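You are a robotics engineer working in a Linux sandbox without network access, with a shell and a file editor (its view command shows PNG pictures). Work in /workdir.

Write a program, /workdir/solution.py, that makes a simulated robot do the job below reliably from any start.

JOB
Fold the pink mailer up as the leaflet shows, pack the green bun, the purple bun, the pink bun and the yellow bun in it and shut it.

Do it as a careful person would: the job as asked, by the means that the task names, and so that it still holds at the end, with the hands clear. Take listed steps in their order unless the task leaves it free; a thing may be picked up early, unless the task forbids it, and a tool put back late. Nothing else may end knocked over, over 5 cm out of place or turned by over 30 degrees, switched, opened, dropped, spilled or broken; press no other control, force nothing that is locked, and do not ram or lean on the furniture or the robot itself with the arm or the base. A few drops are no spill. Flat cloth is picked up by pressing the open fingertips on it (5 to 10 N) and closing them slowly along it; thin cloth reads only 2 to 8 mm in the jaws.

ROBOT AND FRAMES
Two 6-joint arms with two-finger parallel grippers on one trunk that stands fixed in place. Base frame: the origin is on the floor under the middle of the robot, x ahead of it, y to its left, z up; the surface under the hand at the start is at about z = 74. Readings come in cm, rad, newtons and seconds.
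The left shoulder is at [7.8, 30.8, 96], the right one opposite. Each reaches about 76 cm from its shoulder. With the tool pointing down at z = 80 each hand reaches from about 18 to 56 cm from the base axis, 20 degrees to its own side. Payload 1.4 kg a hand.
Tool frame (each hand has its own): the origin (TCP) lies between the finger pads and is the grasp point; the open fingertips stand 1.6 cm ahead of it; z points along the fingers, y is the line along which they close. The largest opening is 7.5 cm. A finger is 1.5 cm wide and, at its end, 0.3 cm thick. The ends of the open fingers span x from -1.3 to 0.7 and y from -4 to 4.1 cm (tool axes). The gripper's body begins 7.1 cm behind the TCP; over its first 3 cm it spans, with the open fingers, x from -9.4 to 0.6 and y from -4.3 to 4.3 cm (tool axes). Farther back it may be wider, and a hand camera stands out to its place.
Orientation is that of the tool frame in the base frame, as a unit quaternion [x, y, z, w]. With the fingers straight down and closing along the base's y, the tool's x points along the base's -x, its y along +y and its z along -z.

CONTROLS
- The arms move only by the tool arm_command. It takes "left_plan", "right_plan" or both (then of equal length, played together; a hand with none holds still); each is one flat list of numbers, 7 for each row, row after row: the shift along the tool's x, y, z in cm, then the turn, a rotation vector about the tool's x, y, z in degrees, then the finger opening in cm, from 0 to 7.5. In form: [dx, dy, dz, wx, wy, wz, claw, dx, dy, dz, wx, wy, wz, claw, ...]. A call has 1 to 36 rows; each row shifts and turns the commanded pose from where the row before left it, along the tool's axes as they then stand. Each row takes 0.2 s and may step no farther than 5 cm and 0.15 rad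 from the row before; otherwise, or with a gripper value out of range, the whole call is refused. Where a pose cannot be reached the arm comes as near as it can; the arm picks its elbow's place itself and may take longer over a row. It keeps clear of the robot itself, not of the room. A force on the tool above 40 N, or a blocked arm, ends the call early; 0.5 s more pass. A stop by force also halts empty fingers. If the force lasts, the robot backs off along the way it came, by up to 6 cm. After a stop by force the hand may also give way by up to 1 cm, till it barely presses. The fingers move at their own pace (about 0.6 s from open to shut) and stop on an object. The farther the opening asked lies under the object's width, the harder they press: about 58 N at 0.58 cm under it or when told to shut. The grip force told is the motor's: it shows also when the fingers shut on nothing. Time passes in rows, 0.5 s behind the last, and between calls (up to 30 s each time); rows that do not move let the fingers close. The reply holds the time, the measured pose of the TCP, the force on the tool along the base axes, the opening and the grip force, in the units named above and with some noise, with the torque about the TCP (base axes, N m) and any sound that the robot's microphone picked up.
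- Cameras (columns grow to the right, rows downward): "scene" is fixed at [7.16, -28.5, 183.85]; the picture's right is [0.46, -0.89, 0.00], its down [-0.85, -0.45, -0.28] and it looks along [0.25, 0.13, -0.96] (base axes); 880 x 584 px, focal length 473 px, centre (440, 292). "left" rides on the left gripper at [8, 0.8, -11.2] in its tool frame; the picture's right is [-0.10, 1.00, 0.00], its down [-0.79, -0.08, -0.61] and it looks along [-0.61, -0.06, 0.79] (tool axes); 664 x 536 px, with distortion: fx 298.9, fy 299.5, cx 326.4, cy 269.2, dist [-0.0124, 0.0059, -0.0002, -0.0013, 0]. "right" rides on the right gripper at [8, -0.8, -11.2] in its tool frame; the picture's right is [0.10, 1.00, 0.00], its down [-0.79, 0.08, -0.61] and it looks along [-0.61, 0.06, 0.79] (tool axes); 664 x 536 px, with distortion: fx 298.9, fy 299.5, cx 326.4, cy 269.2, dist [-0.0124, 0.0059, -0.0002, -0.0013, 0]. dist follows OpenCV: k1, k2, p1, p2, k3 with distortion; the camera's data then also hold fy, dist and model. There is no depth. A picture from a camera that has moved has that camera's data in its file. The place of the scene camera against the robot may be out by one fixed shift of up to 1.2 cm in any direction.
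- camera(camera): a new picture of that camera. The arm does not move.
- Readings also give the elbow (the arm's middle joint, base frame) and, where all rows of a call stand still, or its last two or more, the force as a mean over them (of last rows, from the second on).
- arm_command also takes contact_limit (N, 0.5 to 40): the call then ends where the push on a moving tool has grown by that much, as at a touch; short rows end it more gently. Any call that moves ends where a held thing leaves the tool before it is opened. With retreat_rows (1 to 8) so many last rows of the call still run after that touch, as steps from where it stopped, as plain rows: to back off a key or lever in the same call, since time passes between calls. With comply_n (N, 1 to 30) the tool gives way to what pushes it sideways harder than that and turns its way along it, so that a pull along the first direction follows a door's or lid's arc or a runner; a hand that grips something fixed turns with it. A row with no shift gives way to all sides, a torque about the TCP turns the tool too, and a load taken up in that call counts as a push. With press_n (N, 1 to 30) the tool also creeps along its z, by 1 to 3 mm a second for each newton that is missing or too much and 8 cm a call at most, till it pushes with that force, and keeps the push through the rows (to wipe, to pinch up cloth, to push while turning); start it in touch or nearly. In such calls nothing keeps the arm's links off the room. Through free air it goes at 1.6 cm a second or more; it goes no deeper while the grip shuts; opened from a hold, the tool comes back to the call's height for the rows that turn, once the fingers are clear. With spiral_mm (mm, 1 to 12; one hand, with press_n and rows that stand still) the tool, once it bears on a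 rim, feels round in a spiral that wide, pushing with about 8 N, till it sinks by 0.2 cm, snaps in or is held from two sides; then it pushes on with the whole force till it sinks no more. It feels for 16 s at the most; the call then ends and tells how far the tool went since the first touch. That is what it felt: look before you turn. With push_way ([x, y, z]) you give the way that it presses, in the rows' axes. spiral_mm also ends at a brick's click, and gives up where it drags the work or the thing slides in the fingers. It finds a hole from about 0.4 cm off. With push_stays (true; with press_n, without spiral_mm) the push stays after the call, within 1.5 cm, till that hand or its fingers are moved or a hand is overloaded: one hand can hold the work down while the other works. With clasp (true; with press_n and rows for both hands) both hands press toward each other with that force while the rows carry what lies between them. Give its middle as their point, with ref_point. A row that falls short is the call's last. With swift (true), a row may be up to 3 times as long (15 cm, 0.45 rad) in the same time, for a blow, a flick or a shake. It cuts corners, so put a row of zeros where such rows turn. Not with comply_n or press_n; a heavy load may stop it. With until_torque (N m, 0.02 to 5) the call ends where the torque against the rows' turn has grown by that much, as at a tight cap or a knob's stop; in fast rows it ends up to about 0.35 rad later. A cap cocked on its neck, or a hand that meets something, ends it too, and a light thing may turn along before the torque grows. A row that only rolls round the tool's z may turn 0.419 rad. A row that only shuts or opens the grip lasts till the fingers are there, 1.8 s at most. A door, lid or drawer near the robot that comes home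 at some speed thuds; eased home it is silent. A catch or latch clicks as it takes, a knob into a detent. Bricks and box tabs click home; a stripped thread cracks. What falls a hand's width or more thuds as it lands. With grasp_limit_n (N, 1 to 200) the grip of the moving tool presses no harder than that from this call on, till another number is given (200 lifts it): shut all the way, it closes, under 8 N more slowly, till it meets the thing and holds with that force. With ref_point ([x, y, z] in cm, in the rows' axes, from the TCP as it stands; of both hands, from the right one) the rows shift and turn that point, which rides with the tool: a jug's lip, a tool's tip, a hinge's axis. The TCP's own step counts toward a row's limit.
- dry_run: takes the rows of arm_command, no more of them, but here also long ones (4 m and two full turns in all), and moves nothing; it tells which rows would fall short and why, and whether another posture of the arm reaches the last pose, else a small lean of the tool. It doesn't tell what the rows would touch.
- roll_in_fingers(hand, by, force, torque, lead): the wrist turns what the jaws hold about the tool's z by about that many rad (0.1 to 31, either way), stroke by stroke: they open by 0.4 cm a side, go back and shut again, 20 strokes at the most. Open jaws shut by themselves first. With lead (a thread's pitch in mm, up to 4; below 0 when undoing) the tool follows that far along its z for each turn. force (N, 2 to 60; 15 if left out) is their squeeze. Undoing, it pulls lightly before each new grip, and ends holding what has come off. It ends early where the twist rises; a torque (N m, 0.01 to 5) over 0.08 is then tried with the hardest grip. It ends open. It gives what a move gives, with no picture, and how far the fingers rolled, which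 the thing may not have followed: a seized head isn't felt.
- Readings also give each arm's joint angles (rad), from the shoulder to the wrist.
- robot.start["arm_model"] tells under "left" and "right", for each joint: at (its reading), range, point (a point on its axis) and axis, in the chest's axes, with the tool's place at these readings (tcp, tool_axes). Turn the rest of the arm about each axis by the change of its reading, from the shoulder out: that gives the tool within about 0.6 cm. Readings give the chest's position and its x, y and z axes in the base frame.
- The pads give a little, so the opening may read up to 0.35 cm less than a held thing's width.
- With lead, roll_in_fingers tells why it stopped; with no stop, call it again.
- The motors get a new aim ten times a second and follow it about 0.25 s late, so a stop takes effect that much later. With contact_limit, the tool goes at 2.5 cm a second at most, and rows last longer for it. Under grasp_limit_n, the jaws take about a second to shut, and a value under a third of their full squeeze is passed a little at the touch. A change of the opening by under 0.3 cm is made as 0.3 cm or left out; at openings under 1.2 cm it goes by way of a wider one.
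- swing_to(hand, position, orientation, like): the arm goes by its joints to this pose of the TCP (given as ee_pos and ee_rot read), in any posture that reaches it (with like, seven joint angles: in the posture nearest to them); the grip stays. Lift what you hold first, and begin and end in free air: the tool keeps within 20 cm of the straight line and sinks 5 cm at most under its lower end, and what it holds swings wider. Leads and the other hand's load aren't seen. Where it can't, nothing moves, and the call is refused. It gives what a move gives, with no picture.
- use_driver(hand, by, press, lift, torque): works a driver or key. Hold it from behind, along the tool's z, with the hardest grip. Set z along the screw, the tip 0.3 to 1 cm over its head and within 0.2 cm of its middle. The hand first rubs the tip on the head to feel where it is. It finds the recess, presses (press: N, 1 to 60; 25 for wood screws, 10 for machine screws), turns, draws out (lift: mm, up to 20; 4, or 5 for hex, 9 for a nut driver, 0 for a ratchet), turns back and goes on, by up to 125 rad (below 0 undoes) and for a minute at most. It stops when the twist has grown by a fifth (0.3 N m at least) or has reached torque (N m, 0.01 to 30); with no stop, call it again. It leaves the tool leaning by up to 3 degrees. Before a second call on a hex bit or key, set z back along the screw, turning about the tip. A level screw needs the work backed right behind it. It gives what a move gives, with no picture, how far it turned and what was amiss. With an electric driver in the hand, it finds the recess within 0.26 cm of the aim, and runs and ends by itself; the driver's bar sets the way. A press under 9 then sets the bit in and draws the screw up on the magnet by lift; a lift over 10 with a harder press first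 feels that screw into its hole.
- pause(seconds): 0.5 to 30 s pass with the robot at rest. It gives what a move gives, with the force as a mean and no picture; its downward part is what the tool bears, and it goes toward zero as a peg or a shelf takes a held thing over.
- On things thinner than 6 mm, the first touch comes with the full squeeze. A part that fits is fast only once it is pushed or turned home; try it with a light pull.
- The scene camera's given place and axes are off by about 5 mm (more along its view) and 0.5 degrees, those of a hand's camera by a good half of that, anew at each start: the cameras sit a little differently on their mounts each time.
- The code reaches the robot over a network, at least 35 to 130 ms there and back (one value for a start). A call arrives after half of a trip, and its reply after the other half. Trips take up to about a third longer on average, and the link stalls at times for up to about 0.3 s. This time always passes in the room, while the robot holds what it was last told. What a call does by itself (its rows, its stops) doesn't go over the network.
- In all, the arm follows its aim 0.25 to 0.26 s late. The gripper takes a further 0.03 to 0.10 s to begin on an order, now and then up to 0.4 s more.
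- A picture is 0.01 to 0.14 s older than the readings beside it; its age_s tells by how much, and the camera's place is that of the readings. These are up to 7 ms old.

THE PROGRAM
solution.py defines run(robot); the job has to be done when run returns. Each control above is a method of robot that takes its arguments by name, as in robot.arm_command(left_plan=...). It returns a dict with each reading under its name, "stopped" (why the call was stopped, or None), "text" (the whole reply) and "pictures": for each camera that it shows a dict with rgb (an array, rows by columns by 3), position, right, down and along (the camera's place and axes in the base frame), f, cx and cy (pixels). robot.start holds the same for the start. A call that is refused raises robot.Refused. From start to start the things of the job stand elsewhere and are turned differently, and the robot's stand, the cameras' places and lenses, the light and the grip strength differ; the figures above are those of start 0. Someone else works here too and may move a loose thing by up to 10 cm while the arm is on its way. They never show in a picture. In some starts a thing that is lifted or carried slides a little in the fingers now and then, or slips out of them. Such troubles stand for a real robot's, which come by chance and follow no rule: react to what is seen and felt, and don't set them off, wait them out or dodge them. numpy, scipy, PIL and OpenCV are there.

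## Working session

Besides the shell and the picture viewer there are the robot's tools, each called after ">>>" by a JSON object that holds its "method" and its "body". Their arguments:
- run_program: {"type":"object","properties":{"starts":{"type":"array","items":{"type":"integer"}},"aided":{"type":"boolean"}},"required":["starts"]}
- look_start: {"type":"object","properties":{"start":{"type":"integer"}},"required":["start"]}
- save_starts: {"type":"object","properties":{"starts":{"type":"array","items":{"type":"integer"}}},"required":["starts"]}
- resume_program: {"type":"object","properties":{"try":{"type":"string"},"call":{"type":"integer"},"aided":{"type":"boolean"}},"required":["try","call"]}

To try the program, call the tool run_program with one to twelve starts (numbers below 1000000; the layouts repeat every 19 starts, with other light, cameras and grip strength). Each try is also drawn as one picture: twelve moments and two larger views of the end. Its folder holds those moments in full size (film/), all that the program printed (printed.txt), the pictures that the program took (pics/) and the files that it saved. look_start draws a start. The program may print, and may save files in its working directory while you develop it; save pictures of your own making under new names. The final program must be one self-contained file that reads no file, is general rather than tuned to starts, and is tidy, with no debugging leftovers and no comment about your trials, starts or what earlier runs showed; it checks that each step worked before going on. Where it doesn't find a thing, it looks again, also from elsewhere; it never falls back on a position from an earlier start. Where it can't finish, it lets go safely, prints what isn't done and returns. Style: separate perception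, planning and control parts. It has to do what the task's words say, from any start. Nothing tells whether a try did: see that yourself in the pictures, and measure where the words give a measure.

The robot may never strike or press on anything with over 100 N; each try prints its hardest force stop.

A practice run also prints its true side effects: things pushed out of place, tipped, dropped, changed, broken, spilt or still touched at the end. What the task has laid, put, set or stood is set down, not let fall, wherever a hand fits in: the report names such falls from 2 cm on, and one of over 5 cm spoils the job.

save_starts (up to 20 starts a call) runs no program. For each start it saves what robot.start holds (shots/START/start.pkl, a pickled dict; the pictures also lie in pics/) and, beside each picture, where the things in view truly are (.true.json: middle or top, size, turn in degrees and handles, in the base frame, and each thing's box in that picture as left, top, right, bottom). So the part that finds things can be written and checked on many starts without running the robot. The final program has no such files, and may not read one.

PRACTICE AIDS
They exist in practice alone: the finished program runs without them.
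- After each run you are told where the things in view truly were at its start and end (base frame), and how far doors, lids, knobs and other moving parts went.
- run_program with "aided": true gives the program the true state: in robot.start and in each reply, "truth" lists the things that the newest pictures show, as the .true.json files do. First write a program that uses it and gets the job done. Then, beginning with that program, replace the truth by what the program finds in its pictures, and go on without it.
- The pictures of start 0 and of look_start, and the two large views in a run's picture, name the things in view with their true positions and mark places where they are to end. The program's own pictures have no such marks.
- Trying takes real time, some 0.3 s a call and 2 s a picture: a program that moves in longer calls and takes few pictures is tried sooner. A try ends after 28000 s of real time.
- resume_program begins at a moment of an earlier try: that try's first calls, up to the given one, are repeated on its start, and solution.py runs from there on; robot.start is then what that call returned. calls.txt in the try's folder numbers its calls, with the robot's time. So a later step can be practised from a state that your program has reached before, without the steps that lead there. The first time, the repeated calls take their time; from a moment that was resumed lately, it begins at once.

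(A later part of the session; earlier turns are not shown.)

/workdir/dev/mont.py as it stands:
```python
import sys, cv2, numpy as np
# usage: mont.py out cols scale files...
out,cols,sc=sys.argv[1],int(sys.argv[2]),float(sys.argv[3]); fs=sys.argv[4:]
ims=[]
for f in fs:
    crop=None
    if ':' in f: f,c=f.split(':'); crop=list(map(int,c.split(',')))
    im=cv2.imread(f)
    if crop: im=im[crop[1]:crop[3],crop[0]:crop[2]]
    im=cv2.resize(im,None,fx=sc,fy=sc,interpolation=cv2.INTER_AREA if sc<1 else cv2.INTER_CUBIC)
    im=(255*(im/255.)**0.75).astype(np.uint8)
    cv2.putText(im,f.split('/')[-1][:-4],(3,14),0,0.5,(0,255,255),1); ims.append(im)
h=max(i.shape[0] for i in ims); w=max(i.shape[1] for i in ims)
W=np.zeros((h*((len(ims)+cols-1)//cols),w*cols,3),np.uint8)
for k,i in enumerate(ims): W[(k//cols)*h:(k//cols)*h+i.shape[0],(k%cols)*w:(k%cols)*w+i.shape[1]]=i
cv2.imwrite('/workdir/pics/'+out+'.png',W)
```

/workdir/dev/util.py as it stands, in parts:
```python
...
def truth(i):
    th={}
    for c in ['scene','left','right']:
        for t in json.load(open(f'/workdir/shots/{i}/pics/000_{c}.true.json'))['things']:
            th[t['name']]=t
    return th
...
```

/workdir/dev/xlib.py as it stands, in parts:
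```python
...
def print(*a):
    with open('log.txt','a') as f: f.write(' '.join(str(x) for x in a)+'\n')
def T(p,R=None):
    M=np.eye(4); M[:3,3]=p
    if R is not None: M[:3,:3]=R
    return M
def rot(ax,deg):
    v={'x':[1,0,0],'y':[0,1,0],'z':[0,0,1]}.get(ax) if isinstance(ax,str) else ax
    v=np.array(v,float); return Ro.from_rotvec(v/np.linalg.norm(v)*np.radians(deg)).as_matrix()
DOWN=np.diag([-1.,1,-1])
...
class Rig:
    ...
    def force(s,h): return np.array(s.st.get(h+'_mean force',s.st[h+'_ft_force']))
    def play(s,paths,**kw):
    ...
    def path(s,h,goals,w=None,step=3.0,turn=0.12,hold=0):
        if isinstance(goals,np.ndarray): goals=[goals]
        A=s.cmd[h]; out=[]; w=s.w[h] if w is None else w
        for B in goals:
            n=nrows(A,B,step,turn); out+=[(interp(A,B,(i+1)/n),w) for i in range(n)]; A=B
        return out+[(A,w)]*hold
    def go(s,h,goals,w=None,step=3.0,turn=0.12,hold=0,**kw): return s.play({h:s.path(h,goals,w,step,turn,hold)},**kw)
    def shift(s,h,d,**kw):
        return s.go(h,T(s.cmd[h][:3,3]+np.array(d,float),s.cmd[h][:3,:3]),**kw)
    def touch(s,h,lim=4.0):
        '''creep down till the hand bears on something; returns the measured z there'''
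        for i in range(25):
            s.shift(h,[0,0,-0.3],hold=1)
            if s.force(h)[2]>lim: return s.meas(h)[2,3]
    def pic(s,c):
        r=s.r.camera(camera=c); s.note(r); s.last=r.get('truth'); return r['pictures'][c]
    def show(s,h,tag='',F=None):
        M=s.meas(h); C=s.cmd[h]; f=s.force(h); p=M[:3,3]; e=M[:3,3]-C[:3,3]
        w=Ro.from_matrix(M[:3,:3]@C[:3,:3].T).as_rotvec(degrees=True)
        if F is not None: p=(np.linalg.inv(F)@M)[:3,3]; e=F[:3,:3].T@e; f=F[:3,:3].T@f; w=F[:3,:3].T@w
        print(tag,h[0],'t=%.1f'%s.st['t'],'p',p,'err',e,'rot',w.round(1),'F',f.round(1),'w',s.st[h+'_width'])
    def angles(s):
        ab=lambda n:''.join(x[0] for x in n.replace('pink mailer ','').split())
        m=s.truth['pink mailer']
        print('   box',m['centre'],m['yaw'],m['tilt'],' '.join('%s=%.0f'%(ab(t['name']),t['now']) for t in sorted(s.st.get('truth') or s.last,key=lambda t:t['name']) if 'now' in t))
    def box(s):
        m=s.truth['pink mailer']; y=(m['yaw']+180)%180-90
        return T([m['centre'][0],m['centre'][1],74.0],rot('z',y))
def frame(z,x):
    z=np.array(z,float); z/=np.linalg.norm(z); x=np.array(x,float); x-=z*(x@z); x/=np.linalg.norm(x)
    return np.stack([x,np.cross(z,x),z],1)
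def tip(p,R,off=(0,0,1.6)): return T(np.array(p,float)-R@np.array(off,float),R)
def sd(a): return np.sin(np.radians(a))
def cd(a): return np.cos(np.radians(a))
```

>>> {"method": "run_program", "body": {"starts": [13], "aided": true}}

```text
start 13: the program ran to its end; ended at 72 s after 55 calls; force stops 0; side effects: bun mailer is still touched; picture: runs/005_start13/film.png
truly, at the start (base frame, cm): pink mailer middle [31.5, 1.4, 74.1], turned -74.0 degrees; green bun middle [34.7, 26.3, 76.0], turned -165.0 degrees; pink mailer inside top [31.9, 1.5, 74.3], turned -74.0 degrees; purple bun middle [43.8, 34.7, 76.0], turned -28.0 degrees; pink bun middle [61.8, -26.4, 76.0], turned -8.0 degrees; yellow bun middle [49.9, -32.2, 76.0], turned -12.0 degrees; pink mailer right outer wall middle [35.9, -14.0, 74.1], turned to -0.0 degrees (shut 90.0, open 0.0); pink mailer right front ear middle [27.7, -15.1, 74.1], turned to -0.0 degrees (shut 90.0, open 0.0); pink mailer right wall top middle [36.9, -17.4, 74.1], turned to -0.0 degrees (shut 90.0, open 0.0); pink mailer right back ear middle [43.4, -10.6, 74.1], turned to 0.0 degrees (shut 90.0, open 0.0); pink mailer right inner wall middle [37.8, -20.6, 74.1], turned to -0.0 degrees (shut 90.0, open 0.0); pink mailer front wall middle [23.6, -0.9, 74.1], turned to 0.0 degrees (shut 90.0, open 0.0); pink mailer left outer wall middle [27.1, 16.7, 74.1], turned to -0.0 degrees (shut 90.0, open 0.0); pink mailer left back ear middle [35.3, 17.8, 74.1], turned to 0.0 degrees (shut 90.0, open 0.0); pink mailer left wall top middle [26.2, 20.1, 74.1], turned to -0.0 degrees (shut 90.0, open 0.0); pink mailer back wall middle [39.5, 3.6, 74.1], turned to -0.0 degrees (shut 90.0, open 0.0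)
truly, at the end (base frame, cm): pink mailer middle [31.4, 1.2, 74.1], turned -74.0 degrees; green bun middle [34.7, 26.3, 76.0], turned -165.0 degrees; pink mailer inside top [31.8, 1.3, 74.3], turned -74.0 degrees; purple bun middle [43.8, 34.7, 76.0], turned -28.0 degrees; pink bun middle [61.8, -26.4, 76.0], turned -8.0 degrees; yellow bun middle [50.3, -32.3, 76.0], turned -13.0 degrees; pink mailer left outer wall middle [27.1, 16.6, 74.2], turned to 0.0 degrees (shut 90.0, open 0.0); pink mailer left back ear middle [35.2, 17.6, 74.2], turned to 0.0 degrees (shut 90.0, open 0.0); pink mailer left wall top middle [26.1, 20.0, 74.2], turned to -0.0 degrees (shut 90.0, open 0.0); pink mailer left front ear middle [19.5, 13.2, 74.2], turned to 0.0 degrees (shut 90.0, open 0.0); pink mailer right inner wall middle [37.6, -20.8, 74.2], turned to 0.0 degrees (shut 90.0, open 0.0); pink mailer right wall top middle [36.7, -17.5, 74.2], turned to 0.0 degrees (shut 90.0, open 0.0); pink mailer left inner wall middle [25.2, 23.2, 74.2], turned to -0.0 degrees (shut 90.0, open 0.0); pink mailer back wall middle [39.4, 3.5, 74.1], turned to 0.0 degrees (shut 90.0, open 0.0); pink mailer front wall middle [23.4, -1.0, 74.2], turned to 0.0 degrees (shut 90.0, open 0.0); pink mailer right outer wall middle [35.7, -14.2, 74.2], turned to 0.1 degrees (shut 90.0, open 0.0)
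truly, parts that move: pink mailer right outer wall turns from 90 (shut) to 0 (open) degrees: -0 at the start, -0 to 0.5 on the way, 0.1 at the end; pink mailer right front ear turns from 90 (shut) to 0 (open) degrees: -0 at the start, -0 to -0 on the way, -0 at the end; pink mailer right wall top turns from 90 (shut) to 0 (open) degrees: -0 at the start, -0.1 to 0.1 on the way, 0 at the end; pink mailer right back ear turns from 90 (shut) to 0 (open) degrees: 0 at the start, 0 to 0 on the way, 0 at the end; pink mailer right inner wall turns from 90 (shut) to 0 (open) degrees: -0 at the start, -0 to 0.3 on the way, 0 at the end; pink mailer front wall turns from 90 (shut) to 0 (open) degrees: 0 at the start, 0 to 0 on the way, 0 at the end; pink mailer left outer wall turns from 90 (shut) to 0 (open) degrees: -0 at the start, -0 to -0 on the way, 0 at the end; pink mailer left back ear turns from 90 (shut) to 0 (open) degrees: 0 at the start, 0 to 0 on the way, 0 at the end
```

```bash
cd /workdir; sed -E 's/ (l|b|f)[a-z]+=-?0//g' runs/005_start13/log.txt | sed -E 's/rot \[[^]]*\]//' | paste -sd' ' | sed 's/ (-/\n(-/g; s/ spat/\nspat/g' | cut -c1-170; python3 dev/mont.py m 3 1.6 $(for f in $(ls runs/005_start13/pics/*_right.png | tail -n +2); do echo $f:180,130,480,340; done | sort)
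```

```text
 l t=8.2 p [-0.13  9.67  1.96] err [-0.13  0.12  0.56]  F [ 3.5  8.  27.3] w 0.0 xup55 z0 0.1493567291376081
(-26.3, -0.2) r t=15.3 p [ -2.83 -27.32   1.55] err [-0.03 -0.1   0.29]  F [-0.4 -6.2  5.5] w 0.0    box [31.5, 1.3, 74.1] -74.0 0 riw=-0 row=-0 rwt=-0
(-25.7, -0.2) r t=16.7 p [ -2.86 -26.77   1.57] err [-0.06 -0.15  0.31]  F [-0.1 -6.   5.2] w 0.0    box [31.5, 1.3, 74.1] -74.0 0 rfe=-0 riw=-0 row=-0 rwt=-0
(-25.2, -0.2) r t=18.1 p [ -2.85 -26.45   1.55] err [-0.05 -0.33  0.29]  F [-0.8 -9.4  7.3] w 0.0    box [31.5, 1.3, 74.1] -74.0 0 rfe=-0 riw=-0 row=-0 rwt=-0
(-24.7, -0.2) r t=19.5 p [ -2.88 -26.27   1.52] err [-0.08 -0.66  0.26]  F [ -2.1 -15.9  13. ] w 0.0    box [31.5, 1.3, 74.1] -74.0 0 rfe=-0 riw=-0 row=-0 rwt=-0
(-24.5, 0.4) r t=21.2 p [ -2.81 -26.3    1.61] err [-0.01 -0.88 -0.25]  F [ -1.3 -12.9   7.8] w 0.0    box [31.5, 1.3, 74.1] -74.0 0 rfe=-0 riw=0 row=-0 rwt=-0
(-24.4, 1.0) r t=22.8 p [ -2.79 -25.54   2.3 ] err [ 0.01 -0.22 -0.16]  F [ 0.3 -1.5  0.3] w 0.0    box [31.5, 1.3, 74.1] -74.0 0 rfe=-0 riw=0 row=0 rwt=-0
(-24.2, 1.5) r t=24.3 p [ -2.87 -25.26   2.72] err [-0.07 -0.14 -0.24]  F [ 0.7 -0.2 -0.5] w 0.0    box [31.5, 1.3, 74.1] -74.0 0 rfe=-0 riw=0 row=0 rwt=-0
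(-23, 2) r t=26.3 p [ -2.98 -23.88   3.27] err [-0.18  0.03 -0.19]  F [ 0.7 -0.3 -0.9] w 0.0    box [31.5, 1.3, 74.1] -74.0 0 rfe=-0 riw=0 row=0 rwt=-0    box [31.5, 1.3,
spat30 z0 -0.3082685902179918
(-26.3, -0.2) r t=39.1 p [ -3.06 -26.39   2.87] err [-0.26 -0.05  0.24]  F [ 0.6 -3.9  3.4] w 4.95    box [31.5, 1.2, 74.1] -74.0 0 rfe=-0 riw=0 row=0 rwt=-0
(-25.7, -0.2) r t=40.5 p [ -3.09 -25.86   2.87] err [-0.29 -0.13  0.24]  F [ 1.  -8.1  4.8] w 4.95    box [31.5, 1.2, 74.1] -74.0 0 rfe=-0 riw=0 row=0 rwt=0
(-25.2, -0.2) r t=41.9 p [ -3.19 -25.71   2.86] err [-0.39 -0.47  0.23]  F [  0.3 -12.7   8. ] w 4.95    box [31.5, 1.2, 74.1] -74.0 0 rfe=-0 riw=0 row=0 rwt=0
(-24.7, -0.2) r t=43.3 p [ -3.31 -25.56   2.83] err [-0.51 -0.82  0.2 ]  F [  0.3 -16.3  10.8] w 4.96    box [31.5, 1.2, 74.1] -74.0 0 rfe=-0 riw=0 row=0 rwt=0
(-24.5, 0.4) r t=45.0 p [ -3.34 -25.5    2.9 ] err [-0.54 -0.96 -0.33]  F [  0.  -14.6   6.7] w 4.98    box [31.5, 1.3, 74.1] -74.0 0 rfe=-0 riw=0 row=0 rwt=0
(-24.4, 1.0) r t=46.6 p [ -3.18 -25.51   2.98] err [-0.38 -1.07 -0.85]  F [ -0.3 -11.    1.9] w 5.0    box [31.4, 1.3, 74.1] -74.0 0 rfe=-0 riw=0 row=0 rwt=0
(-24.2, 1.5) r t=48.1 p [ -2.94 -25.49   3.01] err [-0.14 -1.25 -1.32]  F [  0.7 -10.5  -0.3] w 5.02    box [31.4, 1.3, 74.1] -74.0 0 rfe=-0 riw=0 row=0 rwt=0
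(-23, 2) r t=50.0 p [ -2.85 -25.15   3.02] err [-0.05 -2.11 -1.81]  F [  0.1 -18.1   4.3] w 5.03    box [31.4, 1.3, 74.1] -74.0 0 rfe=-0 riw=0 row=-0 rwt=0    box [31.4, 
spat55 z0 -0.17929964901020412
(-26.3, -0.2) r t=59.8 p [ -2.79 -26.03   2.6 ] err [ 0.01 -1.02  0.12]  F [  1.8 -10.5  14.7] w 4.98    box [31.4, 1.2, 74.1] -74.0 0 rfe=-0 riw=-0 row=0 rwt=-0
(-25.7, -0.2) r t=61.2 p [ -2.8  -25.63   2.58] err [-0.   -1.22  0.1 ]  F [  1.4 -11.6  15.5] w 4.98    box [31.4, 1.2, 74.1] -74.0 0 rfe=-0 riw=-0 row=0 rwt=-0
(-25.2, -0.2) r t=62.6 p [ -2.86 -25.24   2.52] err [-0.06 -1.33  0.04]  F [  1.5 -12.6  17.3] w 4.98    box [31.4, 1.2, 74.1] -74.0 0 rfe=-0 riw=-0 row=0 rwt=-0
(-24.7, -0.2) r t=64.0 p [ -2.75 -24.8    2.54] err [ 0.05 -1.4   0.06]  F [  1.5 -12.5  16.5] w 4.99    box [31.4, 1.2, 74.1] -74.0 0 rfe=-0 riw=-0 row=0 rwt=-0
(-24.5, 0.4) r t=65.7 p [ -2.73 -24.25   2.73] err [ 0.07 -1.04 -0.35]  F [ 1.6 -7.8  5.5] w 5.0    box [31.4, 1.2, 74.1] -74.0 0 rfe=-0 riw=0 row=0 rwt=-0
(-24.4, 1.0) r t=67.3 p [ -2.74 -24.21   2.93] err [ 0.06 -1.11 -0.75]  F [ 0.5 -6.2 -0.8] w 5.02    box [31.4, 1.2, 74.1] -74.0 0 rfe=-0 riw=0 row=0 rwt=-0
(-24.2, 1.5) r t=68.8 p [ -2.72 -23.08   3.96] err [ 0.08 -0.18 -0.22]  F [ 1.2 -0.6 -0.4] w 4.97    box [31.4, 1.2, 74.1] -74.0 0 rfe=-0 riw=0 row=0 rwt=0
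(-23, 2) r t=70.8 p [ -2.83 -21.7    4.58] err [-0.03  0.01 -0.1 ]  F [ 1.  -0.7 -0.4] w 4.97    box [31.4, 1.2, 74.1] -74.0 0 rfe=-0 riw=0 row=0 rwt=0    box [31.4, 1.2,
```

View /workdir/pics/m.png

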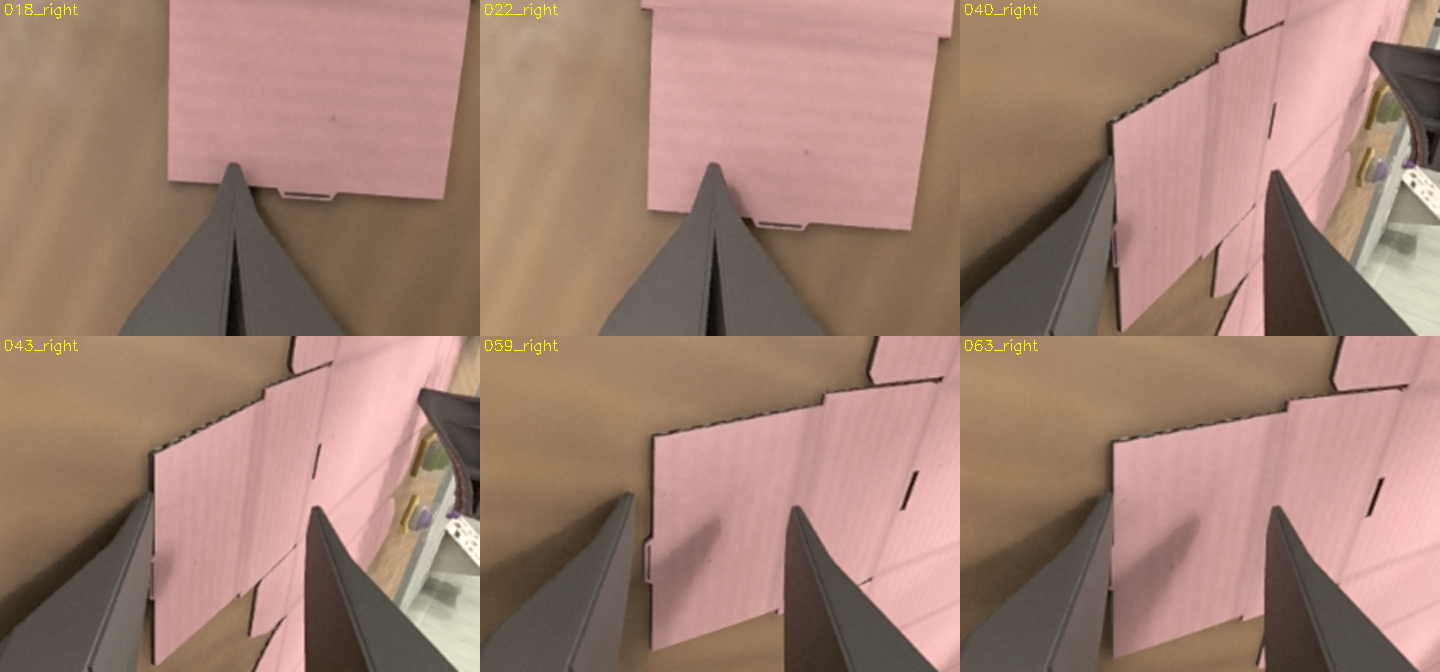

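```bash
cd /workdir; python3 - <<'E'
s=open('dev/xlib.py').read()
s=s.replace("""        print(tag,h[0],'t=%.1f'%s.st['t'],'p',p,'err',e,'rot',w.round(1),'F',f.round(1),'w',s.st[h+'_width'])""",
"""        print(tag,h[0],'p %.2f %.2f %.2f'%tuple(p),'e %.2f %.2f %.2f'%tuple(e),'F %.0f %.0f %.0f'%tuple(f),'|',s.ang())""")
s=s.replace("    def angles(s):","""    def ang(s):
        ab=lambda n:''.join(x[0] for x in n.replace('pink mailer ','').split())
        m=s.truth['pink mailer']
        return ('tilt%d '%m['tilt'] if m['tilt'] else '')+' '.join('%s=%.0f'%(ab(t['name']),t['now']) for t in sorted(s.st.get('truth') or [],key=lambda t:t['name']) if abs(t.get('now',0))>0.7)
    def angles(s):""")
open('dev/xlib.py','w').write(s)
E
cat > solution.py <<'E'
import sys; sys.path.insert(0,'/workdir/dev')
from xlib import *
def run(robot):
    g=Rig(robot); F=g.box()
    RL=rot('x',-20)@rot('z',-20)@DOWN
    def R1(e): return frame([0,cd(e),-sd(e)],[0,1,0])
    def R2(e): return frame([0,cd(e),-sd(e)],[-1,0,0])
    g.play({'left':g.path('left',[F@tip([0,9,8],RL),F@tip([0,9,1.5],RL)],w=0,hold=2),
            'right':g.path('right',F@tip([-2.8,-28,8],R2(90)),w=0)})
    g.touch('left'); g.shift('left',[0,0,-0.4],hold=2)
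    g.show('left','',F); g.pic('scene')
    for name,R,w,off in [('closed90',R2(90),0,(0,0.3,1.6)),('open78',R2(78),5,(0,-2.5,1.6)),('xedge',R1(90),0,(0.7,0,1.6))]:
        g.go('right',[F@tip([-2.8,-28,6],R,off),F@tip([-2.8,-27.5,0.8],R,off)],w=w,step=1.5)
        z0=g.touch('right',3)-(F@tip([0,0,0],R,off))[2,3]; print(name,'z0',z0)
        y=-27.2
        while y<-24:
            y+=0.3
            g.go('right',F@tip([-2.8,y,z0-0.05],R,off),step=0.3,hold=1)
            f=F[:3,:3].T@g.force('right')
            if -f[1]>f[2]+4: break
        g.show('right','y %.1f'%y,F); g.pic('right')
        for z in [0.5,1,2,3,5]:
            g.go('right',F@tip([-2.8,y+13-np.sqrt(169-z*z),z+z0],R,off),step=0.3,hold=1); g.show('right',str(z),F)
        g.pic('right')
        g.go('right',[F@tip([-2.8,-29,5],R,off),F@tip([-2.8,-29,6],R,off)]); g.show('right','off',F)
E
```

```text
(no output)
```

>>> {"method": "run_program", "body": {"starts": [13], "aided": true}}

```text
start 13: the program ran to its end; ended at 91 s after 79 calls; force stops 0; side effects: bun mailer is still touched; picture: runs/006_start13/film.png
truly, at the start (base frame, cm): pink mailer middle [31.5, 1.4, 74.1], turned -74.0 degrees; green bun middle [34.7, 26.3, 76.0], turned -165.0 degrees; pink mailer inside top [31.9, 1.5, 74.3], turned -74.0 degrees; purple bun middle [43.8, 34.7, 76.0], turned -28.0 degrees; pink bun middle [61.8, -26.4, 76.0], turned -8.0 degrees; yellow bun middle [49.9, -32.2, 76.0], turned -12.0 degrees; pink mailer right outer wall middle [35.9, -14.0, 74.1], turned to -0.0 degrees (shut 90.0, open 0.0); pink mailer right front ear middle [27.7, -15.1, 74.1], turned to -0.0 degrees (shut 90.0, open 0.0); pink mailer right wall top middle [36.9, -17.4, 74.1], turned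 to -0.0 degrees (shut 90.0, open 0.0); pink mailer right back ear middle [43.4, -10.6, 74.1], turned to 0.0 degrees (shut 90.0, open 0.0); pink mailer right inner wall middle [37.8, -20.6, 74.1], turned to -0.0 degrees (shut 90.0, open 0.0); pink mailer front wall middle [23.6, -0.9, 74.1], turned to 0.0 degrees (shut 90.0, open 0.0); pink mailer left outer wall middle [27.1, 16.7, 74.1], turned to -0.0 degrees (shut 90.0, open 0.0); pink mailer left back ear middle [35.3, 17.8, 74.1], turned to 0.0 degrees (shut 90.0, open 0.0); pink mailer left wall top middle [26.2, 20.1, 74.1], turned to -0.0 degrees (shut 90.0, open 0.0); pink mailer back wall middle [39.5, 3.6, 74.1], turned to -0.0 degrees (shut 90.0, open 0.0)
truly, at the end (base frame, cm): pink mailer middle [31.5, 1.1, 74.1], turned -74.0 degrees; green bun middle [34.7, 26.3, 76.0], turned -165.0 degrees; pink mailer inside top [31.9, 1.2, 74.3], turned -74.0 degrees; purple bun middle [43.8, 34.7, 76.0], turned -28.0 degrees; pink bun middle [61.8, -26.4, 76.0], turned -8.0 degrees; yellow bun middle [49.9, -32.2, 76.0], turned -12.0 degrees; pink mailer left outer wall middle [27.0, 16.5, 74.2], turned to 0.1 degrees (shut 90.0, open 0.0); pink mailer left back ear middle [35.2, 17.6, 74.2], turned to 0.0 degrees (shut 90.0, open 0.0); pink mailer left wall top middle [26.1, 19.8, 74.2], turned to -0.0 degrees (shut 90.0, open 0.0); pink mailer left front ear middle [19.6, 13.0, 74.2], turned to 0.0 degrees (shut 90.0, open 0.0); pink mailer right inner wall middle [37.8, -20.9, 74.3], turned to 1.0 degrees (shut 90.0, open 0.0); pink mailer left inner wall middle [25.1, 23.1, 74.2], turned to -0.0 degrees (shut 90.0, open 0.0); pink mailer right wall top middle [36.9, -17.6, 74.2], turned to 0.9 degrees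 (shut 90.0, open 0.0); pink mailer back wall middle [39.5, 3.4, 74.2], turned to 0.0 degrees (shut 90.0, open 0.0); pink mailer front wall middle [23.5, -1.2, 74.2], turned to 0.0 degrees (shut 90.0, open 0.0); pink mailer right outer wall middle [35.9, -14.3, 74.1], turned to -0.0 degrees (shut 90.0, open 0.0)
truly, parts that move: pink mailer right outer wall turns from 90 (shut) to 0 (open) degrees: -0 at the start, -0 to 8.9 on the way, -0 at the end; pink mailer right front ear turns from 90 (shut) to 0 (open) degrees: -0 at the start, -0 to -0 on the way, -0 at the end; pink mailer right wall top turns from 90 (shut) to 0 (open) degrees: -0 at the start, -0.4 to 13.1 on the way, 0.9 at the end; pink mailer right back ear turns from 90 (shut) to 0 (open) degrees: 0 at the start, 0 to 0 on the way, 0 at the end; pink mailer right inner wall turns from 90 (shut) to 0 (open) degrees: -0 at the start, -0.3 to 12.5 on the way, 1 at the end; pink mailer front wall turns from 90 (shut) to 0 (open) degrees: 0 at the start, 0 to 0 on the way, 0 at the end; pink mailer left outer wall turns from 90 (shut) to 0 (open) degrees: -0 at the start, -0 to 0.1 on the way, 0.1 at the end; pink mailer left back ear turns from 90 (shut) to 0 (open) degrees: 0 at the start, 0 to 0 on the way, 0 at the end
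```

```bash
cd /workdir; d=$(ls -d runs/* | tail -1); cat $d/log.txt;  python3 dev/mont.py m 3 1.6 $(for f in $(ls $d/pics/*_right.png | tail -n +2); do echo $f:180,130,480,340; done | sort)
```

```text
 l p -0.17 9.68 2.00 e -0.17 0.13 0.60 F 4 7 26 | 
closed90 z0 -0.12999999999999545
y -23.9 r p -2.74 -25.49 1.57 e 0.06 -1.29 0.15 F 1 -5 3 | 
0.5 r p -2.77 -25.48 1.94 e 0.03 -1.29 -0.03 F 0 -6 -0 | riw=1 rwt=1
1 r p -2.80 -25.47 2.37 e 0.00 -1.30 -0.10 F -1 -4 0 | riw=2 row=1 rwt=2
2 r p -2.77 -25.35 3.34 e 0.03 -1.30 -0.13 F -1 -4 -1 | riw=4 row=4 rwt=4
3 r p -2.80 -25.10 4.31 e 0.00 -1.25 -0.16 F 1 -4 -1 | riw=7 row=5 rwt=7
5 r p -2.82 -23.40 6.47 e -0.02 -0.20 0.00 F 1 -0 -1 | 
off r p -2.92 -29.33 7.48 e -0.12 -0.03 -0.12 F -0 -1 -2 | 
open78 z0 -0.08481538821848744
y -23.9 r p -2.86 -23.18 1.92 e -0.06 -1.39 -0.03 F -0 -5 2 | 
0.5 r p -2.87 -23.15 2.15 e -0.07 -1.38 -0.35 F -0 -5 -0 | row=1
1 r p -2.87 -23.15 2.62 e -0.07 -1.40 -0.38 F -1 -5 -1 | row=2
2 r p -2.83 -23.03 3.71 e -0.03 -1.40 -0.29 F -0 -5 -0 | riw=4 row=3 rwt=5
3 r p -2.86 -22.82 4.70 e -0.06 -1.38 -0.30 F 1 -5 1 | riw=8 row=5 rwt=8
5 r p -2.82 -22.07 6.66 e -0.02 -1.28 -0.34 F 1 -4 0 | riw=12 row=9 rwt=13
off r p -2.91 -27.13 7.87 e -0.11 -0.24 -0.21 F -1 0 -1 | 
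xedge z0 -0.03999999999999204
y -23.9 r p -2.79 -27.44 1.62 e 0.01 -2.84 0.11 F -2 -14 19 | 
0.5 r p -2.84 -26.20 1.79 e -0.04 -1.61 -0.27 F -0 -7 0 | 
1 r p -2.85 -26.18 2.20 e -0.05 -1.62 -0.36 F -0 -6 -1 | riw=1 rwt=1
2 r p -2.85 -24.66 3.49 e -0.05 -0.22 -0.07 F 1 -0 -1 | riw=1 rwt=1
3 r p -2.91 -24.45 4.33 e -0.11 -0.21 -0.23 F 0 0 -1 | riw=1 rwt=1
5 r p -2.81 -23.84 6.38 e -0.01 -0.24 -0.18 F 0 -0 -1 | riw=1 rwt=1
off r p -2.85 -29.87 7.35 e -0.05 -0.17 -0.25 F 0 0 0 | riw=1 rwt=1
```

```bash
cd /workdir; cat > solution.py <<'E'
import sys; sys.path.insert(0,'/workdir/dev')
from xlib import *
def run(robot):
    g=Rig(robot); F=g.box()
    RL=frame([0,-0.3,-1],[0,1,0])
    R=frame([cd(78),0,-sd(78)],[0,-1,0]); off=(0,2.0,1.6)
    if (R@[0,1,0])[0]>0: off=(0,-2.0,1.6)
    Y=-7
    g.play({'left':g.path('left',[F@tip([3,10,8],RL),F@tip([3,10,1.5],RL)],w=0,hold=2),
            'right':g.path('right',F@tip([-12.5,Y,8],R,off),w=4)})
    g.touch('left'); g.shift('left',[0,0,-0.3],hold=2)
    g.show('left','',F); g.pic('scene')
    g.go('right',F@tip([-12.5,Y,0.8],R,off),step=1.5)
    z0=g.touch('right',3)-(F@tip([0,0,0],R,off))[2,3]; print('z0',z0)
    g.go('right',F@tip([-9.8,Y,z0-0.05],R,off),step=0.3,hold=1); g.show('right','push',F); g.pic('right')
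    for a in [10,20,30,40]:
        g.go('right',F@tip([-5.15-6.25*cd(a)+1.6,Y,z0+6.25*sd(a)],R,off),step=0.3,hold=1); g.show('right',str(a),F)
    g.pic('right')
    for x in [-7,-5.3,-4,-2.5,-1]:
        g.go('right',F@tip([x,Y,z0+3.5],R,off),step=0.5,hold=2); g.show('right','x %.1f'%x,F)
        g.go('right',F@tip([min(x-3.5,-7),Y,z0+3.5],R,off),step=0.5,hold=2); g.show('right','  back',F)
    g.pic('scene')
    for t in [2,10,30]:
        g.st=robot.pause(seconds=t); g.show('right','wait %d'%t,F)
E
```

```text
(no output)
```

>>> {"method": "run_program", "body": {"starts": [13], "aided": true}}

```text
start 13: the program crashed; ended at 33 s after 33 calls; force stops 0; side effects: bun mailer is still touched; picture: runs/007_start13/film.png
truly, at the start (base frame, cm): pink mailer middle [31.5, 1.4, 74.1], turned -74.0 degrees; green bun middle [34.7, 26.3, 76.0], turned -165.0 degrees; pink mailer inside top [31.9, 1.5, 74.3], turned -74.0 degrees; purple bun middle [43.8, 34.7, 76.0], turned -28.0 degrees; pink bun middle [61.8, -26.4, 76.0], turned -8.0 degrees; yellow bun middle [49.9, -32.2, 76.0], turned -12.0 degrees; pink mailer right outer wall middle [35.9, -14.0, 74.1], turned to -0.0 degrees (shut 90.0, open 0.0); pink mailer right front ear middle [27.7, -15.1, 74.1], turned to -0.0 degrees (shut 90.0, open 0.0); pink mailer right wall top middle [36.9, -17.4, 74.1], turned to -0.0 degrees (shut 90.0, open 0.0); pink mailer right back ear middle [43.4, -10.6, 74.1], turned to 0.0 degrees (shut 90.0, open 0.0); pink mailer right inner wall middle [37.8, -20.6, 74.1], turned to -0.0 degrees (shut 90.0, open 0.0); pink mailer front wall middle [23.6, -0.9, 74.1], turned to 0.0 degrees (shut 90.0, open 0.0); pink mailer left outer wall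 middle [27.1, 16.7, 74.1], turned to -0.0 degrees (shut 90.0, open 0.0); pink mailer left back ear middle [35.3, 17.8, 74.1], turned to 0.0 degrees (shut 90.0, open 0.0); pink mailer left wall top middle [26.2, 20.1, 74.1], turned to -0.0 degrees (shut 90.0, open 0.0); pink mailer back wall middle [39.5, 3.6, 74.1], turned to -0.0 degrees (shut 90.0, open 0.0)
truly, at the end (base frame, cm): pink mailer middle [31.5, 1.3, 74.1], turned -74.0 degrees; green bun middle [34.7, 26.3, 76.0], turned -165.0 degrees; pink mailer inside top [31.9, 1.5, 74.3], turned -74.0 degrees; purple bun middle [43.8, 34.7, 76.0], turned -28.0 degrees; pink bun middle [61.8, -26.4, 76.0], turned -8.0 degrees; yellow bun middle [49.9, -32.2, 76.0], turned -12.0 degrees; pink mailer left back ear middle [35.3, 17.8, 74.2], turned to 0.1 degrees (shut 90.0, open 0.0); pink mailer left outer wall middle [27.1, 16.7, 74.2], turned to 0.0 degrees (shut 90.0, open 0.0); pink mailer left wall top middle [26.2, 20.1, 74.2], turned to -0.0 degrees (shut 90.0, open 0.0); pink mailer right front ear middle [27.8, -15.1, 74.2], turned to -0.0 degrees (shut 90.0, open 0.0); pink mailer front wall middle [23.6, -0.9, 74.2], turned to -0.0 degrees (shut 90.0, open 0.0); pink mailer left inner wall middle [25.3, 23.4, 74.2], turned to -0.0 degrees (shut 90.0, open 0.0); pink mailer left front ear middle [19.7, 13.3, 74.2], turned to 0.0 degrees (shut 90.0, open 0.0); pink mailer back wall middle [39.5, 3.6, 74.1], turned to 0.0 degrees (shut 90.0, open 0.0); pink mailer left lid wing middle [43.5, 19.3, 74.2], turned to 0.0 degrees (shut 90.0, open 0.0); pink mailer right outer wall middle [35.9, -14.0, 74.2], turned to -0.0 degrees (shut 90.0, open 0.0)
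truly, parts that move: pink mailer right outer wall turns from 90 (shut) to 0 (open) degrees: -0 at the start, -0 to -0 on the way, -0 at the end; pink mailer right front ear turns from 90 (shut) to 0 (open) degrees: -0 at the start, -0 to -0 on the way, -0 at the end; pink mailer right wall top turns from 90 (shut) to 0 (open) degrees: -0 at the start, -0 to -0 on the way, -0 at the end; pink mailer right back ear turns from 90 (shut) to 0 (open) degrees: 0 at the start, 0 to 0 on the way, 0 at the end; pink mailer right inner wall turns from 90 (shut) to 0 (open) degrees: -0 at the start, -0 to -0 on the way, -0 at the end; pink mailer front wall turns from 90 (shut) to 0 (open) degrees: 0 at the start, 0 to 0 on the way, -0 at the end; pink mailer left outer wall turns from 90 (shut) to 0 (open) degrees: -0 at the start, -0 to -0 on the way, 0 at the end; pink mailer left back ear turns from 90 (shut) to 0 (open) degrees: 0 at the start, 0 to 0.1 on the way, 0.1 at the end
Traceback (most recent call last):
  File "solution.py", line 14, in run
    z0=g.touch('right',3)-(F@tip([0,0,0],R,off))[2,3]; print('z0',z0)
       ~~~~~~~~~~~~~~~~~~^~~~~~~~~~~~~~~~~~~~~~~~~~~~
TypeError: unsupported operand type(s) for -: 'NoneType' and 'float'
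```

```bash
cd /workdir; d=$(ls -d runs/* | tail -1); cat $d/log.txt; ls $d/pics/*.png
```

```text
 l p 3.03 10.67 2.08 e 0.03 0.21 0.55 F -2 2 23 | 
  !! 10.1 None ["right hand out of reach, approached as far as the arm can: row 2 (row 2: the arm would meet the robot's body; short by 1.1 cm and 0.0 rad)"]
  !! 11.9 None ["right hand out of reach, approached as far as the arm can: row 1 (row 1: the arm would meet the robot's body; short by 0.3 cm and 0.0 rad)"]
  !! 12.7 None ["right hand out of reach, approached as far as the arm can: row 1 (row 1: the arm would meet the robot's body; short by 0.3 cm and 0.0 rad)"]
  !! 13.5 None ["right hand out of reach, approached as far as the arm can: row 1 (row 1: the arm would meet the robot's body; short by 0.4 cm and 0.0 rad)"]
  !! 19.3 None ["right hand out of reach, approached as far as the arm can: row 1 (row 1: the arm would meet the robot's body; short by 0.4 cm and 0.0 rad)"]
  !! 20.1 None ["right hand out of reach, approached as far as the arm can: row 1 (row 1: the arm would meet the robot's body; short by 0.3 cm and 0.0 rad)"]
  !! 24.9 None ["right hand out of reach, approached as far as the arm can: row 1 (row 1: the arm would meet the robot's body; short by 0.3 cm and 0.0 rad)"]
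  !! 25.7 None ["right hand out of reach, approached as far as the arm can: row 1 (row 1: the arm would meet the robot's body; short by 0.3 cm and 0.0 rad)"]
  !! 27.5 None ["right hand out of reach, approached as far as the arm can: row 1 (row 1: the arm would meet the robot's body; short by 0.3 cm and 0.0 rad)"]
  !! 28.3 None ["right hand out of reach, approached as far as the arm can: row 1 (row 1: the arm would meet the robot's body; short by 0.3 cm and 0.0 rad)"]
  !! 31.1 None ["right hand out of reach, approached as far as the arm can: row 1 (row 1: the arm would meet the robot's body; short by 0.3 cm and 0.0 rad)"]
  !! 31.9 None ["right hand out of reach, approached as far as the arm can: row 1 (row 1: the arm would meet the robot's body; short by 0.3 cm and 0.0 rad)"]
  !! 32.6 None ["right hand out of reach, approached as far as the arm can: row 1 (row 1: the arm would meet the robot's body; short by 0.3 cm and 0.0 rad)"]
runs/007_start13/pics/000_left.png
runs/007_start13/pics/000_right.png
runs/007_start13/pics/000_scene.png
runs/007_start13/pics/008_scene.png
```

>>> {"method": "run_program", "body": {"starts": [10], "aided": true}}

```text
start 10: the program ran to its end; ended at 99 s after 35 calls; force stops 0; side effects: bun mailer is still touched; picture: runs/008_start10/film.png
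truly, at the start (base frame, cm): pink mailer middle [41.0, 1.7, 74.1], turned -106.0 degrees; green bun middle [75.7, 27.8, 76.0], turned 62.0 degrees; pink mailer inside top [41.4, 1.6, 74.3], turned -106.0 degrees; purple bun middle [49.6, 37.4, 76.0], turned -148.0 degrees; pink bun middle [64.3, -37.5, 76.0], turned -14.0 degrees; yellow bun middle [57.8, -24.8, 76.0], turned -115.0 degrees; pink mailer right front ear middle [29.1, -10.2, 74.1], turned to -0.0 degrees (shut 90.0, open 0.0); pink mailer right outer wall middle [36.6, -13.7, 74.1], turned to -0.0 degrees (shut 90.0, open 0.0); pink mailer right wall top middle [35.6, -17.0, 74.1], turned to -0.0 degrees (shut 90.0, open 0.0); pink mailer right inner wall middle [34.7, -20.3, 74.1], turned to -0.0 degrees (shut 90.0, open 0.0); pink mailer front wall middle [33.1, 4.0, 74.1], turned to 0.0 degrees (shut 90.0, open 0.0); pink mailer left front ear middle [37.3, 18.1, 74.1], turned to -0.0 degrees (shut 90.0, open 0.0); pink mailer right back ear middle [44.8, -14.7, 74.1], turned to 0.0 degrees (shut 90.0, open 0.0); pink mailer left outer wall middle [45.5, 17.1, 74.1], turned to -0.0 degrees (shut 90.0, open 0.0); pink mailer back wall middle [49.0, -0.6, 74.1], turned to -0.0 degrees (shut 90.0, open 0.0); pink mailer left wall top middle [46.4, 20.4, 74.1], turned to -0.0 degrees (shut 90.0, open 0.0)
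truly, at the end (base frame, cm): pink mailer middle [42.3, 1.2, 74.1], turned -101.0 degrees; green bun middle [75.7, 27.8, 76.0], turned 62.0 degrees; pink mailer inside top [42.7, 1.2, 74.3], turned -101.0 degrees; purple bun middle [49.6, 37.4, 76.0], turned -148.0 degrees; pink bun middle [64.3, -37.5, 76.0], turned -14.0 degrees; yellow bun middle [57.8, -24.8, 76.0], turned -115.0 degrees; pink mailer left back ear middle [53.2, 14.1, 74.2], turned to 0.0 degrees (shut 90.0, open 0.0); pink mailer left outer wall middle [45.5, 16.9, 74.2], turned to 0.0 degrees (shut 90.0, open 0.0); pink mailer front wall middle [34.2, 2.9, 74.2], turned to 0.2 degrees (shut 90.0, open 0.0); pink mailer right front ear middle [31.3, -11.6, 74.2], turned to 0.0 degrees (shut 90.0, open 0.0); pink mailer left wall top middle [46.2, 20.3, 74.2], turned to -0.0 degrees (shut 90.0, open 0.0); pink mailer back wall middle [50.4, -0.4, 74.1], turned to 0.0 degrees (shut 90.0, open 0.0); pink mailer right outer wall middle [39.1, -14.4, 74.2], turned to -0.0 degrees (shut 90.0, open 0.0); pink mailer left front ear middle [37.2, 17.3, 74.2], turned to 0.0 degrees (shut 90.0, open 0.0); pink mailer left lid wing middle [61.2, 11.7, 74.2], turned to 0.0 degrees (shut 90.0, open 0.0); pink mailer left inner wall middle [46.8, 23.7, 74.2], turned to -0.0 degrees (shut 90.0, open 0.0)
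truly, parts that move: pink mailer right front ear turns from 90 (shut) to 0 (open) degrees: -0 at the start, -0 to -0 on the way, 0 at the end; pink mailer right outer wall turns from 90 (shut) to 0 (open) degrees: -0 at the start, -0 to -0 on the way, -0 at the end; pink mailer right wall top turns from 90 (shut) to 0 (open) degrees: -0 at the start, -0 to -0 on the way, 0 at the end; pink mailer right inner wall turns from 90 (shut) to 0 (open) degrees: -0 at the start, -0 to -0 on the way, -0 at the end; pink mailer front wall turns from 90 (shut) to 0 (open) degrees: 0 at the start, 0 to 0.2 on the way, 0.2 at the end; pink mailer left front ear turns from 90 (shut) to 0 (open) degrees: -0 at the start, -0 to -0 on the way, 0 at the end; pink mailer right back ear turns from 90 (shut) to 0 (open) degrees: 0 at the start, 0 to 0 on the way, 0 at the end; pink mailer left outer wall turns from 90 (shut) to 0 (open) degrees: -0 at the start, -0 to -0 on the way, 0 at the end
```

```bash
cd /workdir; d=$(ls -d runs/* | tail -1); cut -c1-160 $d/log.txt | head -30; ls $d/pics/*.png
```

```text
 l p 2.85 10.60 1.44 e -0.15 0.14 0.51 F -4 1 9 | 
z0 -0.10085954280961573
push r p -8.92 -7.44 1.87 e -0.74 -0.44 0.04 F -2 -1 1 | 
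10 r p -8.26 -7.10 2.73 e -0.18 -0.10 -0.24 F -0 1 0 | 
20 r p -8.02 -6.98 3.73 e -0.22 0.02 -0.29 F -0 -0 -1 | 
30 r p -7.44 -7.03 4.74 e -0.10 -0.03 -0.27 F 1 -1 -0 | 
40 r p -6.89 -6.99 5.72 e -0.18 0.01 -0.18 F -0 -0 -0 | 
x -7.0 r p -5.61 -7.10 5.35 e -0.23 -0.10 -0.03 F -1 -2 1 | 
  back r p -9.15 -7.15 5.14 e -0.28 -0.15 -0.24 F 1 1 -0 | 
x -5.3 r p -3.71 -6.90 5.63 e -0.04 0.10 0.25 F -0 -1 -0 | 
  back r p -7.27 -7.06 5.32 e -0.09 -0.06 -0.06 F 1 2 -0 | 
x -4.0 r p -2.34 -7.06 5.49 e 0.03 -0.06 0.11 F -1 -1 0 | 
  back r p -6.07 -7.24 5.20 e -0.19 -0.24 -0.18 F 1 1 -0 | 
  !! 45.3 None ['the right forearm leant on something, up to 15 N']
x -2.5 r p -1.44 -7.16 5.62 e -0.56 -0.16 0.24 F -3 -2 1 | 
  !! 48.1 None ['the right forearm leant on something, up to 9 N']
  back r p -5.55 -7.09 5.02 e -0.17 -0.09 -0.36 F 1 1 -0 | 
  !! 51.5 None ['the right forearm leant on something, up to 23 N']
x -1.0 r p -0.74 -7.38 5.58 e -1.37 -0.38 0.20 F -4 -3 1 | 
  !! 54.9 None ['the right forearm leant on something, up to 20 N']
  back r p -5.56 -7.09 5.18 e -0.19 -0.09 -0.20 F 0 1 -1 | 
wait 2 r p -5.57 -7.09 5.19 e -0.20 -0.09 -0.19 F 0 1 -0 | 
wait 10 r p -5.56 -7.09 5.22 e -0.19 -0.09 -0.16 F 0 1 -0 | 
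wait 30 r p -5.54 -7.04 5.28 e -0.17 -0.04 -0.10 F 0 0 -0 | 
runs/008_start10/pics/000_left.png
runs/008_start10/pics/000_right.png
runs/008_start10/pics/000_scene.png
runs/008_start10/pics/011_scene.png
runs/008_start10/pics/019_right.png
runs/008_start10/pics/025_right.png
runs/008_start10/pics/041_scene.png
```

```bash
cd /workdir; python3 - <<'E'
s=open('solution.py').read()
s=s.replace("RL=frame([0,-0.3,-1],[0,1,0])","RL=frame([-0.15,-0.7,-1],[0,1,0])")
s=s.replace("R=frame([cd(78),0,-sd(78)],[0,-1,0]); off=(0,2.0,1.6)","R=rot('y',-12)@frame([0,0.6,-1],[0,-1,0]); off=(0.7,2.0,1.6)")
s=s.replace("off=(0,-2.0,1.6)","off=(0.7,-2.0,1.6)").replace("Y=-7","Y=-3").replace("[3,10,","[3,1,")
s=s.replace("[0,0,-0.3]","[0,0,-0.6]")
open('solution.py','w').write(s)
E
```

```text
(no output)
```

>>> {"method": "run_program", "body": {"starts": [10], "aided": true}}

```text
start 10: the program ran to its end; ended at 93 s after 31 calls; force stops 1, the hardest at 40 N; side effects: bun mailer is still touched; picture: runs/009_start10/film.png
truly, at the start (base frame, cm): pink mailer middle [41.0, 1.7, 74.1], turned -106.0 degrees; green bun middle [75.7, 27.8, 76.0], turned 62.0 degrees; pink mailer inside top [41.4, 1.6, 74.3], turned -106.0 degrees; purple bun middle [49.6, 37.4, 76.0], turned -148.0 degrees; pink bun middle [64.3, -37.5, 76.0], turned -14.0 degrees; yellow bun middle [57.8, -24.8, 76.0], turned -115.0 degrees; pink mailer right front ear middle [29.1, -10.2, 74.1], turned to -0.0 degrees (shut 90.0, open 0.0); pink mailer right outer wall middle [36.6, -13.7, 74.1], turned to -0.0 degrees (shut 90.0, open 0.0); pink mailer right wall top middle [35.6, -17.0, 74.1], turned to -0.0 degrees (shut 90.0, open 0.0); pink mailer right inner wall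 middle [34.7, -20.3, 74.1], turned to -0.0 degrees (shut 90.0, open 0.0); pink mailer front wall middle [33.1, 4.0, 74.1], turned to 0.0 degrees (shut 90.0, open 0.0); pink mailer left front ear middle [37.3, 18.1, 74.1], turned to -0.0 degrees (shut 90.0, open 0.0); pink mailer right back ear middle [44.8, -14.7, 74.1], turned to 0.0 degrees (shut 90.0, open 0.0); pink mailer left outer wall middle [45.5, 17.1, 74.1], turned to -0.0 degrees (shut 90.0, open 0.0); pink mailer back wall middle [49.0, -0.6, 74.1], turned to -0.0 degrees (shut 90.0, open 0.0); pink mailer left wall top middle [46.4, 20.4, 74.1], turned to -0.0 degrees (shut 90.0, open 0.0)
truly, at the end (base frame, cm): pink mailer middle [42.5, 1.3, 74.1], turned -104.0 degrees; green bun middle [75.7, 27.8, 76.0], turned 62.0 degrees; pink mailer inside top [42.9, 1.2, 74.3], turned -104.0 degrees; purple bun middle [49.6, 37.4, 76.0], turned -148.0 degrees; pink bun middle [64.3, -37.5, 76.0], turned -14.0 degrees; yellow bun middle [57.8, -24.8, 76.0], turned -115.0 degrees; pink mailer back wall middle [50.5, -0.8, 74.2], turned to 0.1 degrees (shut 90.0, open 0.0); pink mailer front wall middle [34.4, 3.4, 74.2], turned to 0.8 degrees (shut 90.0, open 0.0); pink mailer right front ear middle [30.9, -11.0, 74.2], turned to -0.0 degrees (shut 90.0, open 0.0); pink mailer lid middle [58.4, -2.8, 74.2], turned to -0.1 degrees (shut 90.0, open 0.0); pink mailer left back ear middle [54.0, 13.6, 74.2], turned to 0.0 degrees (shut 90.0, open 0.0); pink mailer right outer wall middle [38.5, -14.2, 74.2], turned to 0.0 degrees (shut 90.0, open 0.0); pink mailer left outer wall middle [46.4, 16.8, 74.2], turned to 0.5 degrees (shut 90.0, open 0.0); pink mailer right back ear middle [46.7, -15.0, 74.2], turned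 to 0.1 degrees (shut 90.0, open 0.0); pink mailer right wall top middle [37.6, -17.6, 74.2], turned to -0.0 degrees (shut 90.0, open 0.0); pink mailer left front ear middle [38.2, 17.6, 74.2], turned to -0.0 degrees (shut 90.0, open 0.0)
truly, parts that move: pink mailer right front ear turns from 90 (shut) to 0 (open) degrees: -0 at the start, -0 to -0 on the way, -0 at the end; pink mailer right outer wall turns from 90 (shut) to 0 (open) degrees: -0 at the start, -0 to 0.1 on the way, 0 at the end; pink mailer right wall top turns from 90 (shut) to 0 (open) degrees: -0 at the start, -0 to -0 on the way, -0 at the end; pink mailer right inner wall turns from 90 (shut) to 0 (open) degrees: -0 at the start, -0 to -0 on the way, -0 at the end; pink mailer front wall turns from 90 (shut) to 0 (open) degrees: 0 at the start, 0 to 3.6 on the way, 0.8 at the end; pink mailer left front ear turns from 90 (shut) to 0 (open) degrees: -0 at the start, -0 to -0 on the way, -0 at the end; pink mailer right back ear turns from 90 (shut) to 0 (open) degrees: 0 at the start, 0 to 0.1 on the way, 0.1 at the end; pink mailer left outer wall turns from 90 (shut) to 0 (open) degrees: -0 at the start, -0 to 0.5 on the way, 0.5 at the end
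```

```bash
cd /workdir; d=$(ls -d runs/* | tail -1); cut -c1-160 $d/log.txt | head -30; python3 dev/mont.py m 2 0.7 $(ls $d/pics/*.png | tail -n +4)
```

```text
 l p 3.01 1.81 1.72 e -0.19 -0.10 1.02 F -3 4 14 | 
z0 0.6298922295419658
push r p -10.26 -3.48 2.51 e -2.05 -0.26 -0.18 F -8 -4 12 | 
10 r p -9.51 -3.81 3.24 e -1.40 -0.59 -0.59 F -3 0 -2 | fw=4
20 r p -7.98 -3.16 4.91 e -0.15 0.06 0.03 F -0 0 -1 | fw=1
30 r p -7.44 -3.24 5.83 e -0.07 -0.01 -0.03 F -0 1 -1 | fw=1
40 r p -6.71 -3.26 6.60 e 0.03 -0.03 -0.16 F -0 -0 -1 | fw=1
x -7.0 r p -5.33 -3.33 6.31 e 0.07 -0.10 0.07 F -1 -1 -0 | fw=1
  back r p -9.00 -3.43 6.06 e -0.10 -0.21 -0.18 F 0 1 -0 | fw=1
x -5.3 r p -3.72 -3.21 6.50 e -0.02 0.01 0.26 F -1 -1 0 | fw=1
  back r p -7.38 -3.31 6.21 e -0.18 -0.09 -0.03 F 0 1 -1 | fw=1
x -4.0 r p -2.90 -3.24 6.50 e -0.49 -0.02 0.26 F -7 -5 6 | fw=1
  back r p -6.22 -3.37 6.06 e -0.32 -0.14 -0.18 F 1 1 -1 | fw=1
x -2.5 r p -2.53 -3.30 6.46 e -1.62 -0.08 0.22 F -17 -11 16 | fw=1
  back r p -5.55 -3.36 6.21 e -0.15 -0.14 -0.03 F 0 1 -1 | fw=1
  !! 47.4 stopped in row 14 (right hand): the force on the tool passed its limit at 40 N (the readings are from after the stop) (hand on the other arm); the com
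x -1.0 r p -2.49 -3.30 6.60 e 0.00 0.00 0.00 F -24 -16 25 | fw=1
  back r p -5.16 -3.50 5.88 e 0.25 -0.27 -0.36 F 1 1 -1 | fw=1
wait 2 r p -5.16 -3.49 5.90 e 0.25 -0.26 -0.34 F 0 0 -1 | fw=1
wait 10 r p -5.16 -3.45 5.97 e 0.24 -0.22 -0.27 F 0 0 -0 | fw=1
wait 30 r p -5.13 -3.41 6.03 e 0.27 -0.18 -0.21 F 0 0 -0 | fw=1
```

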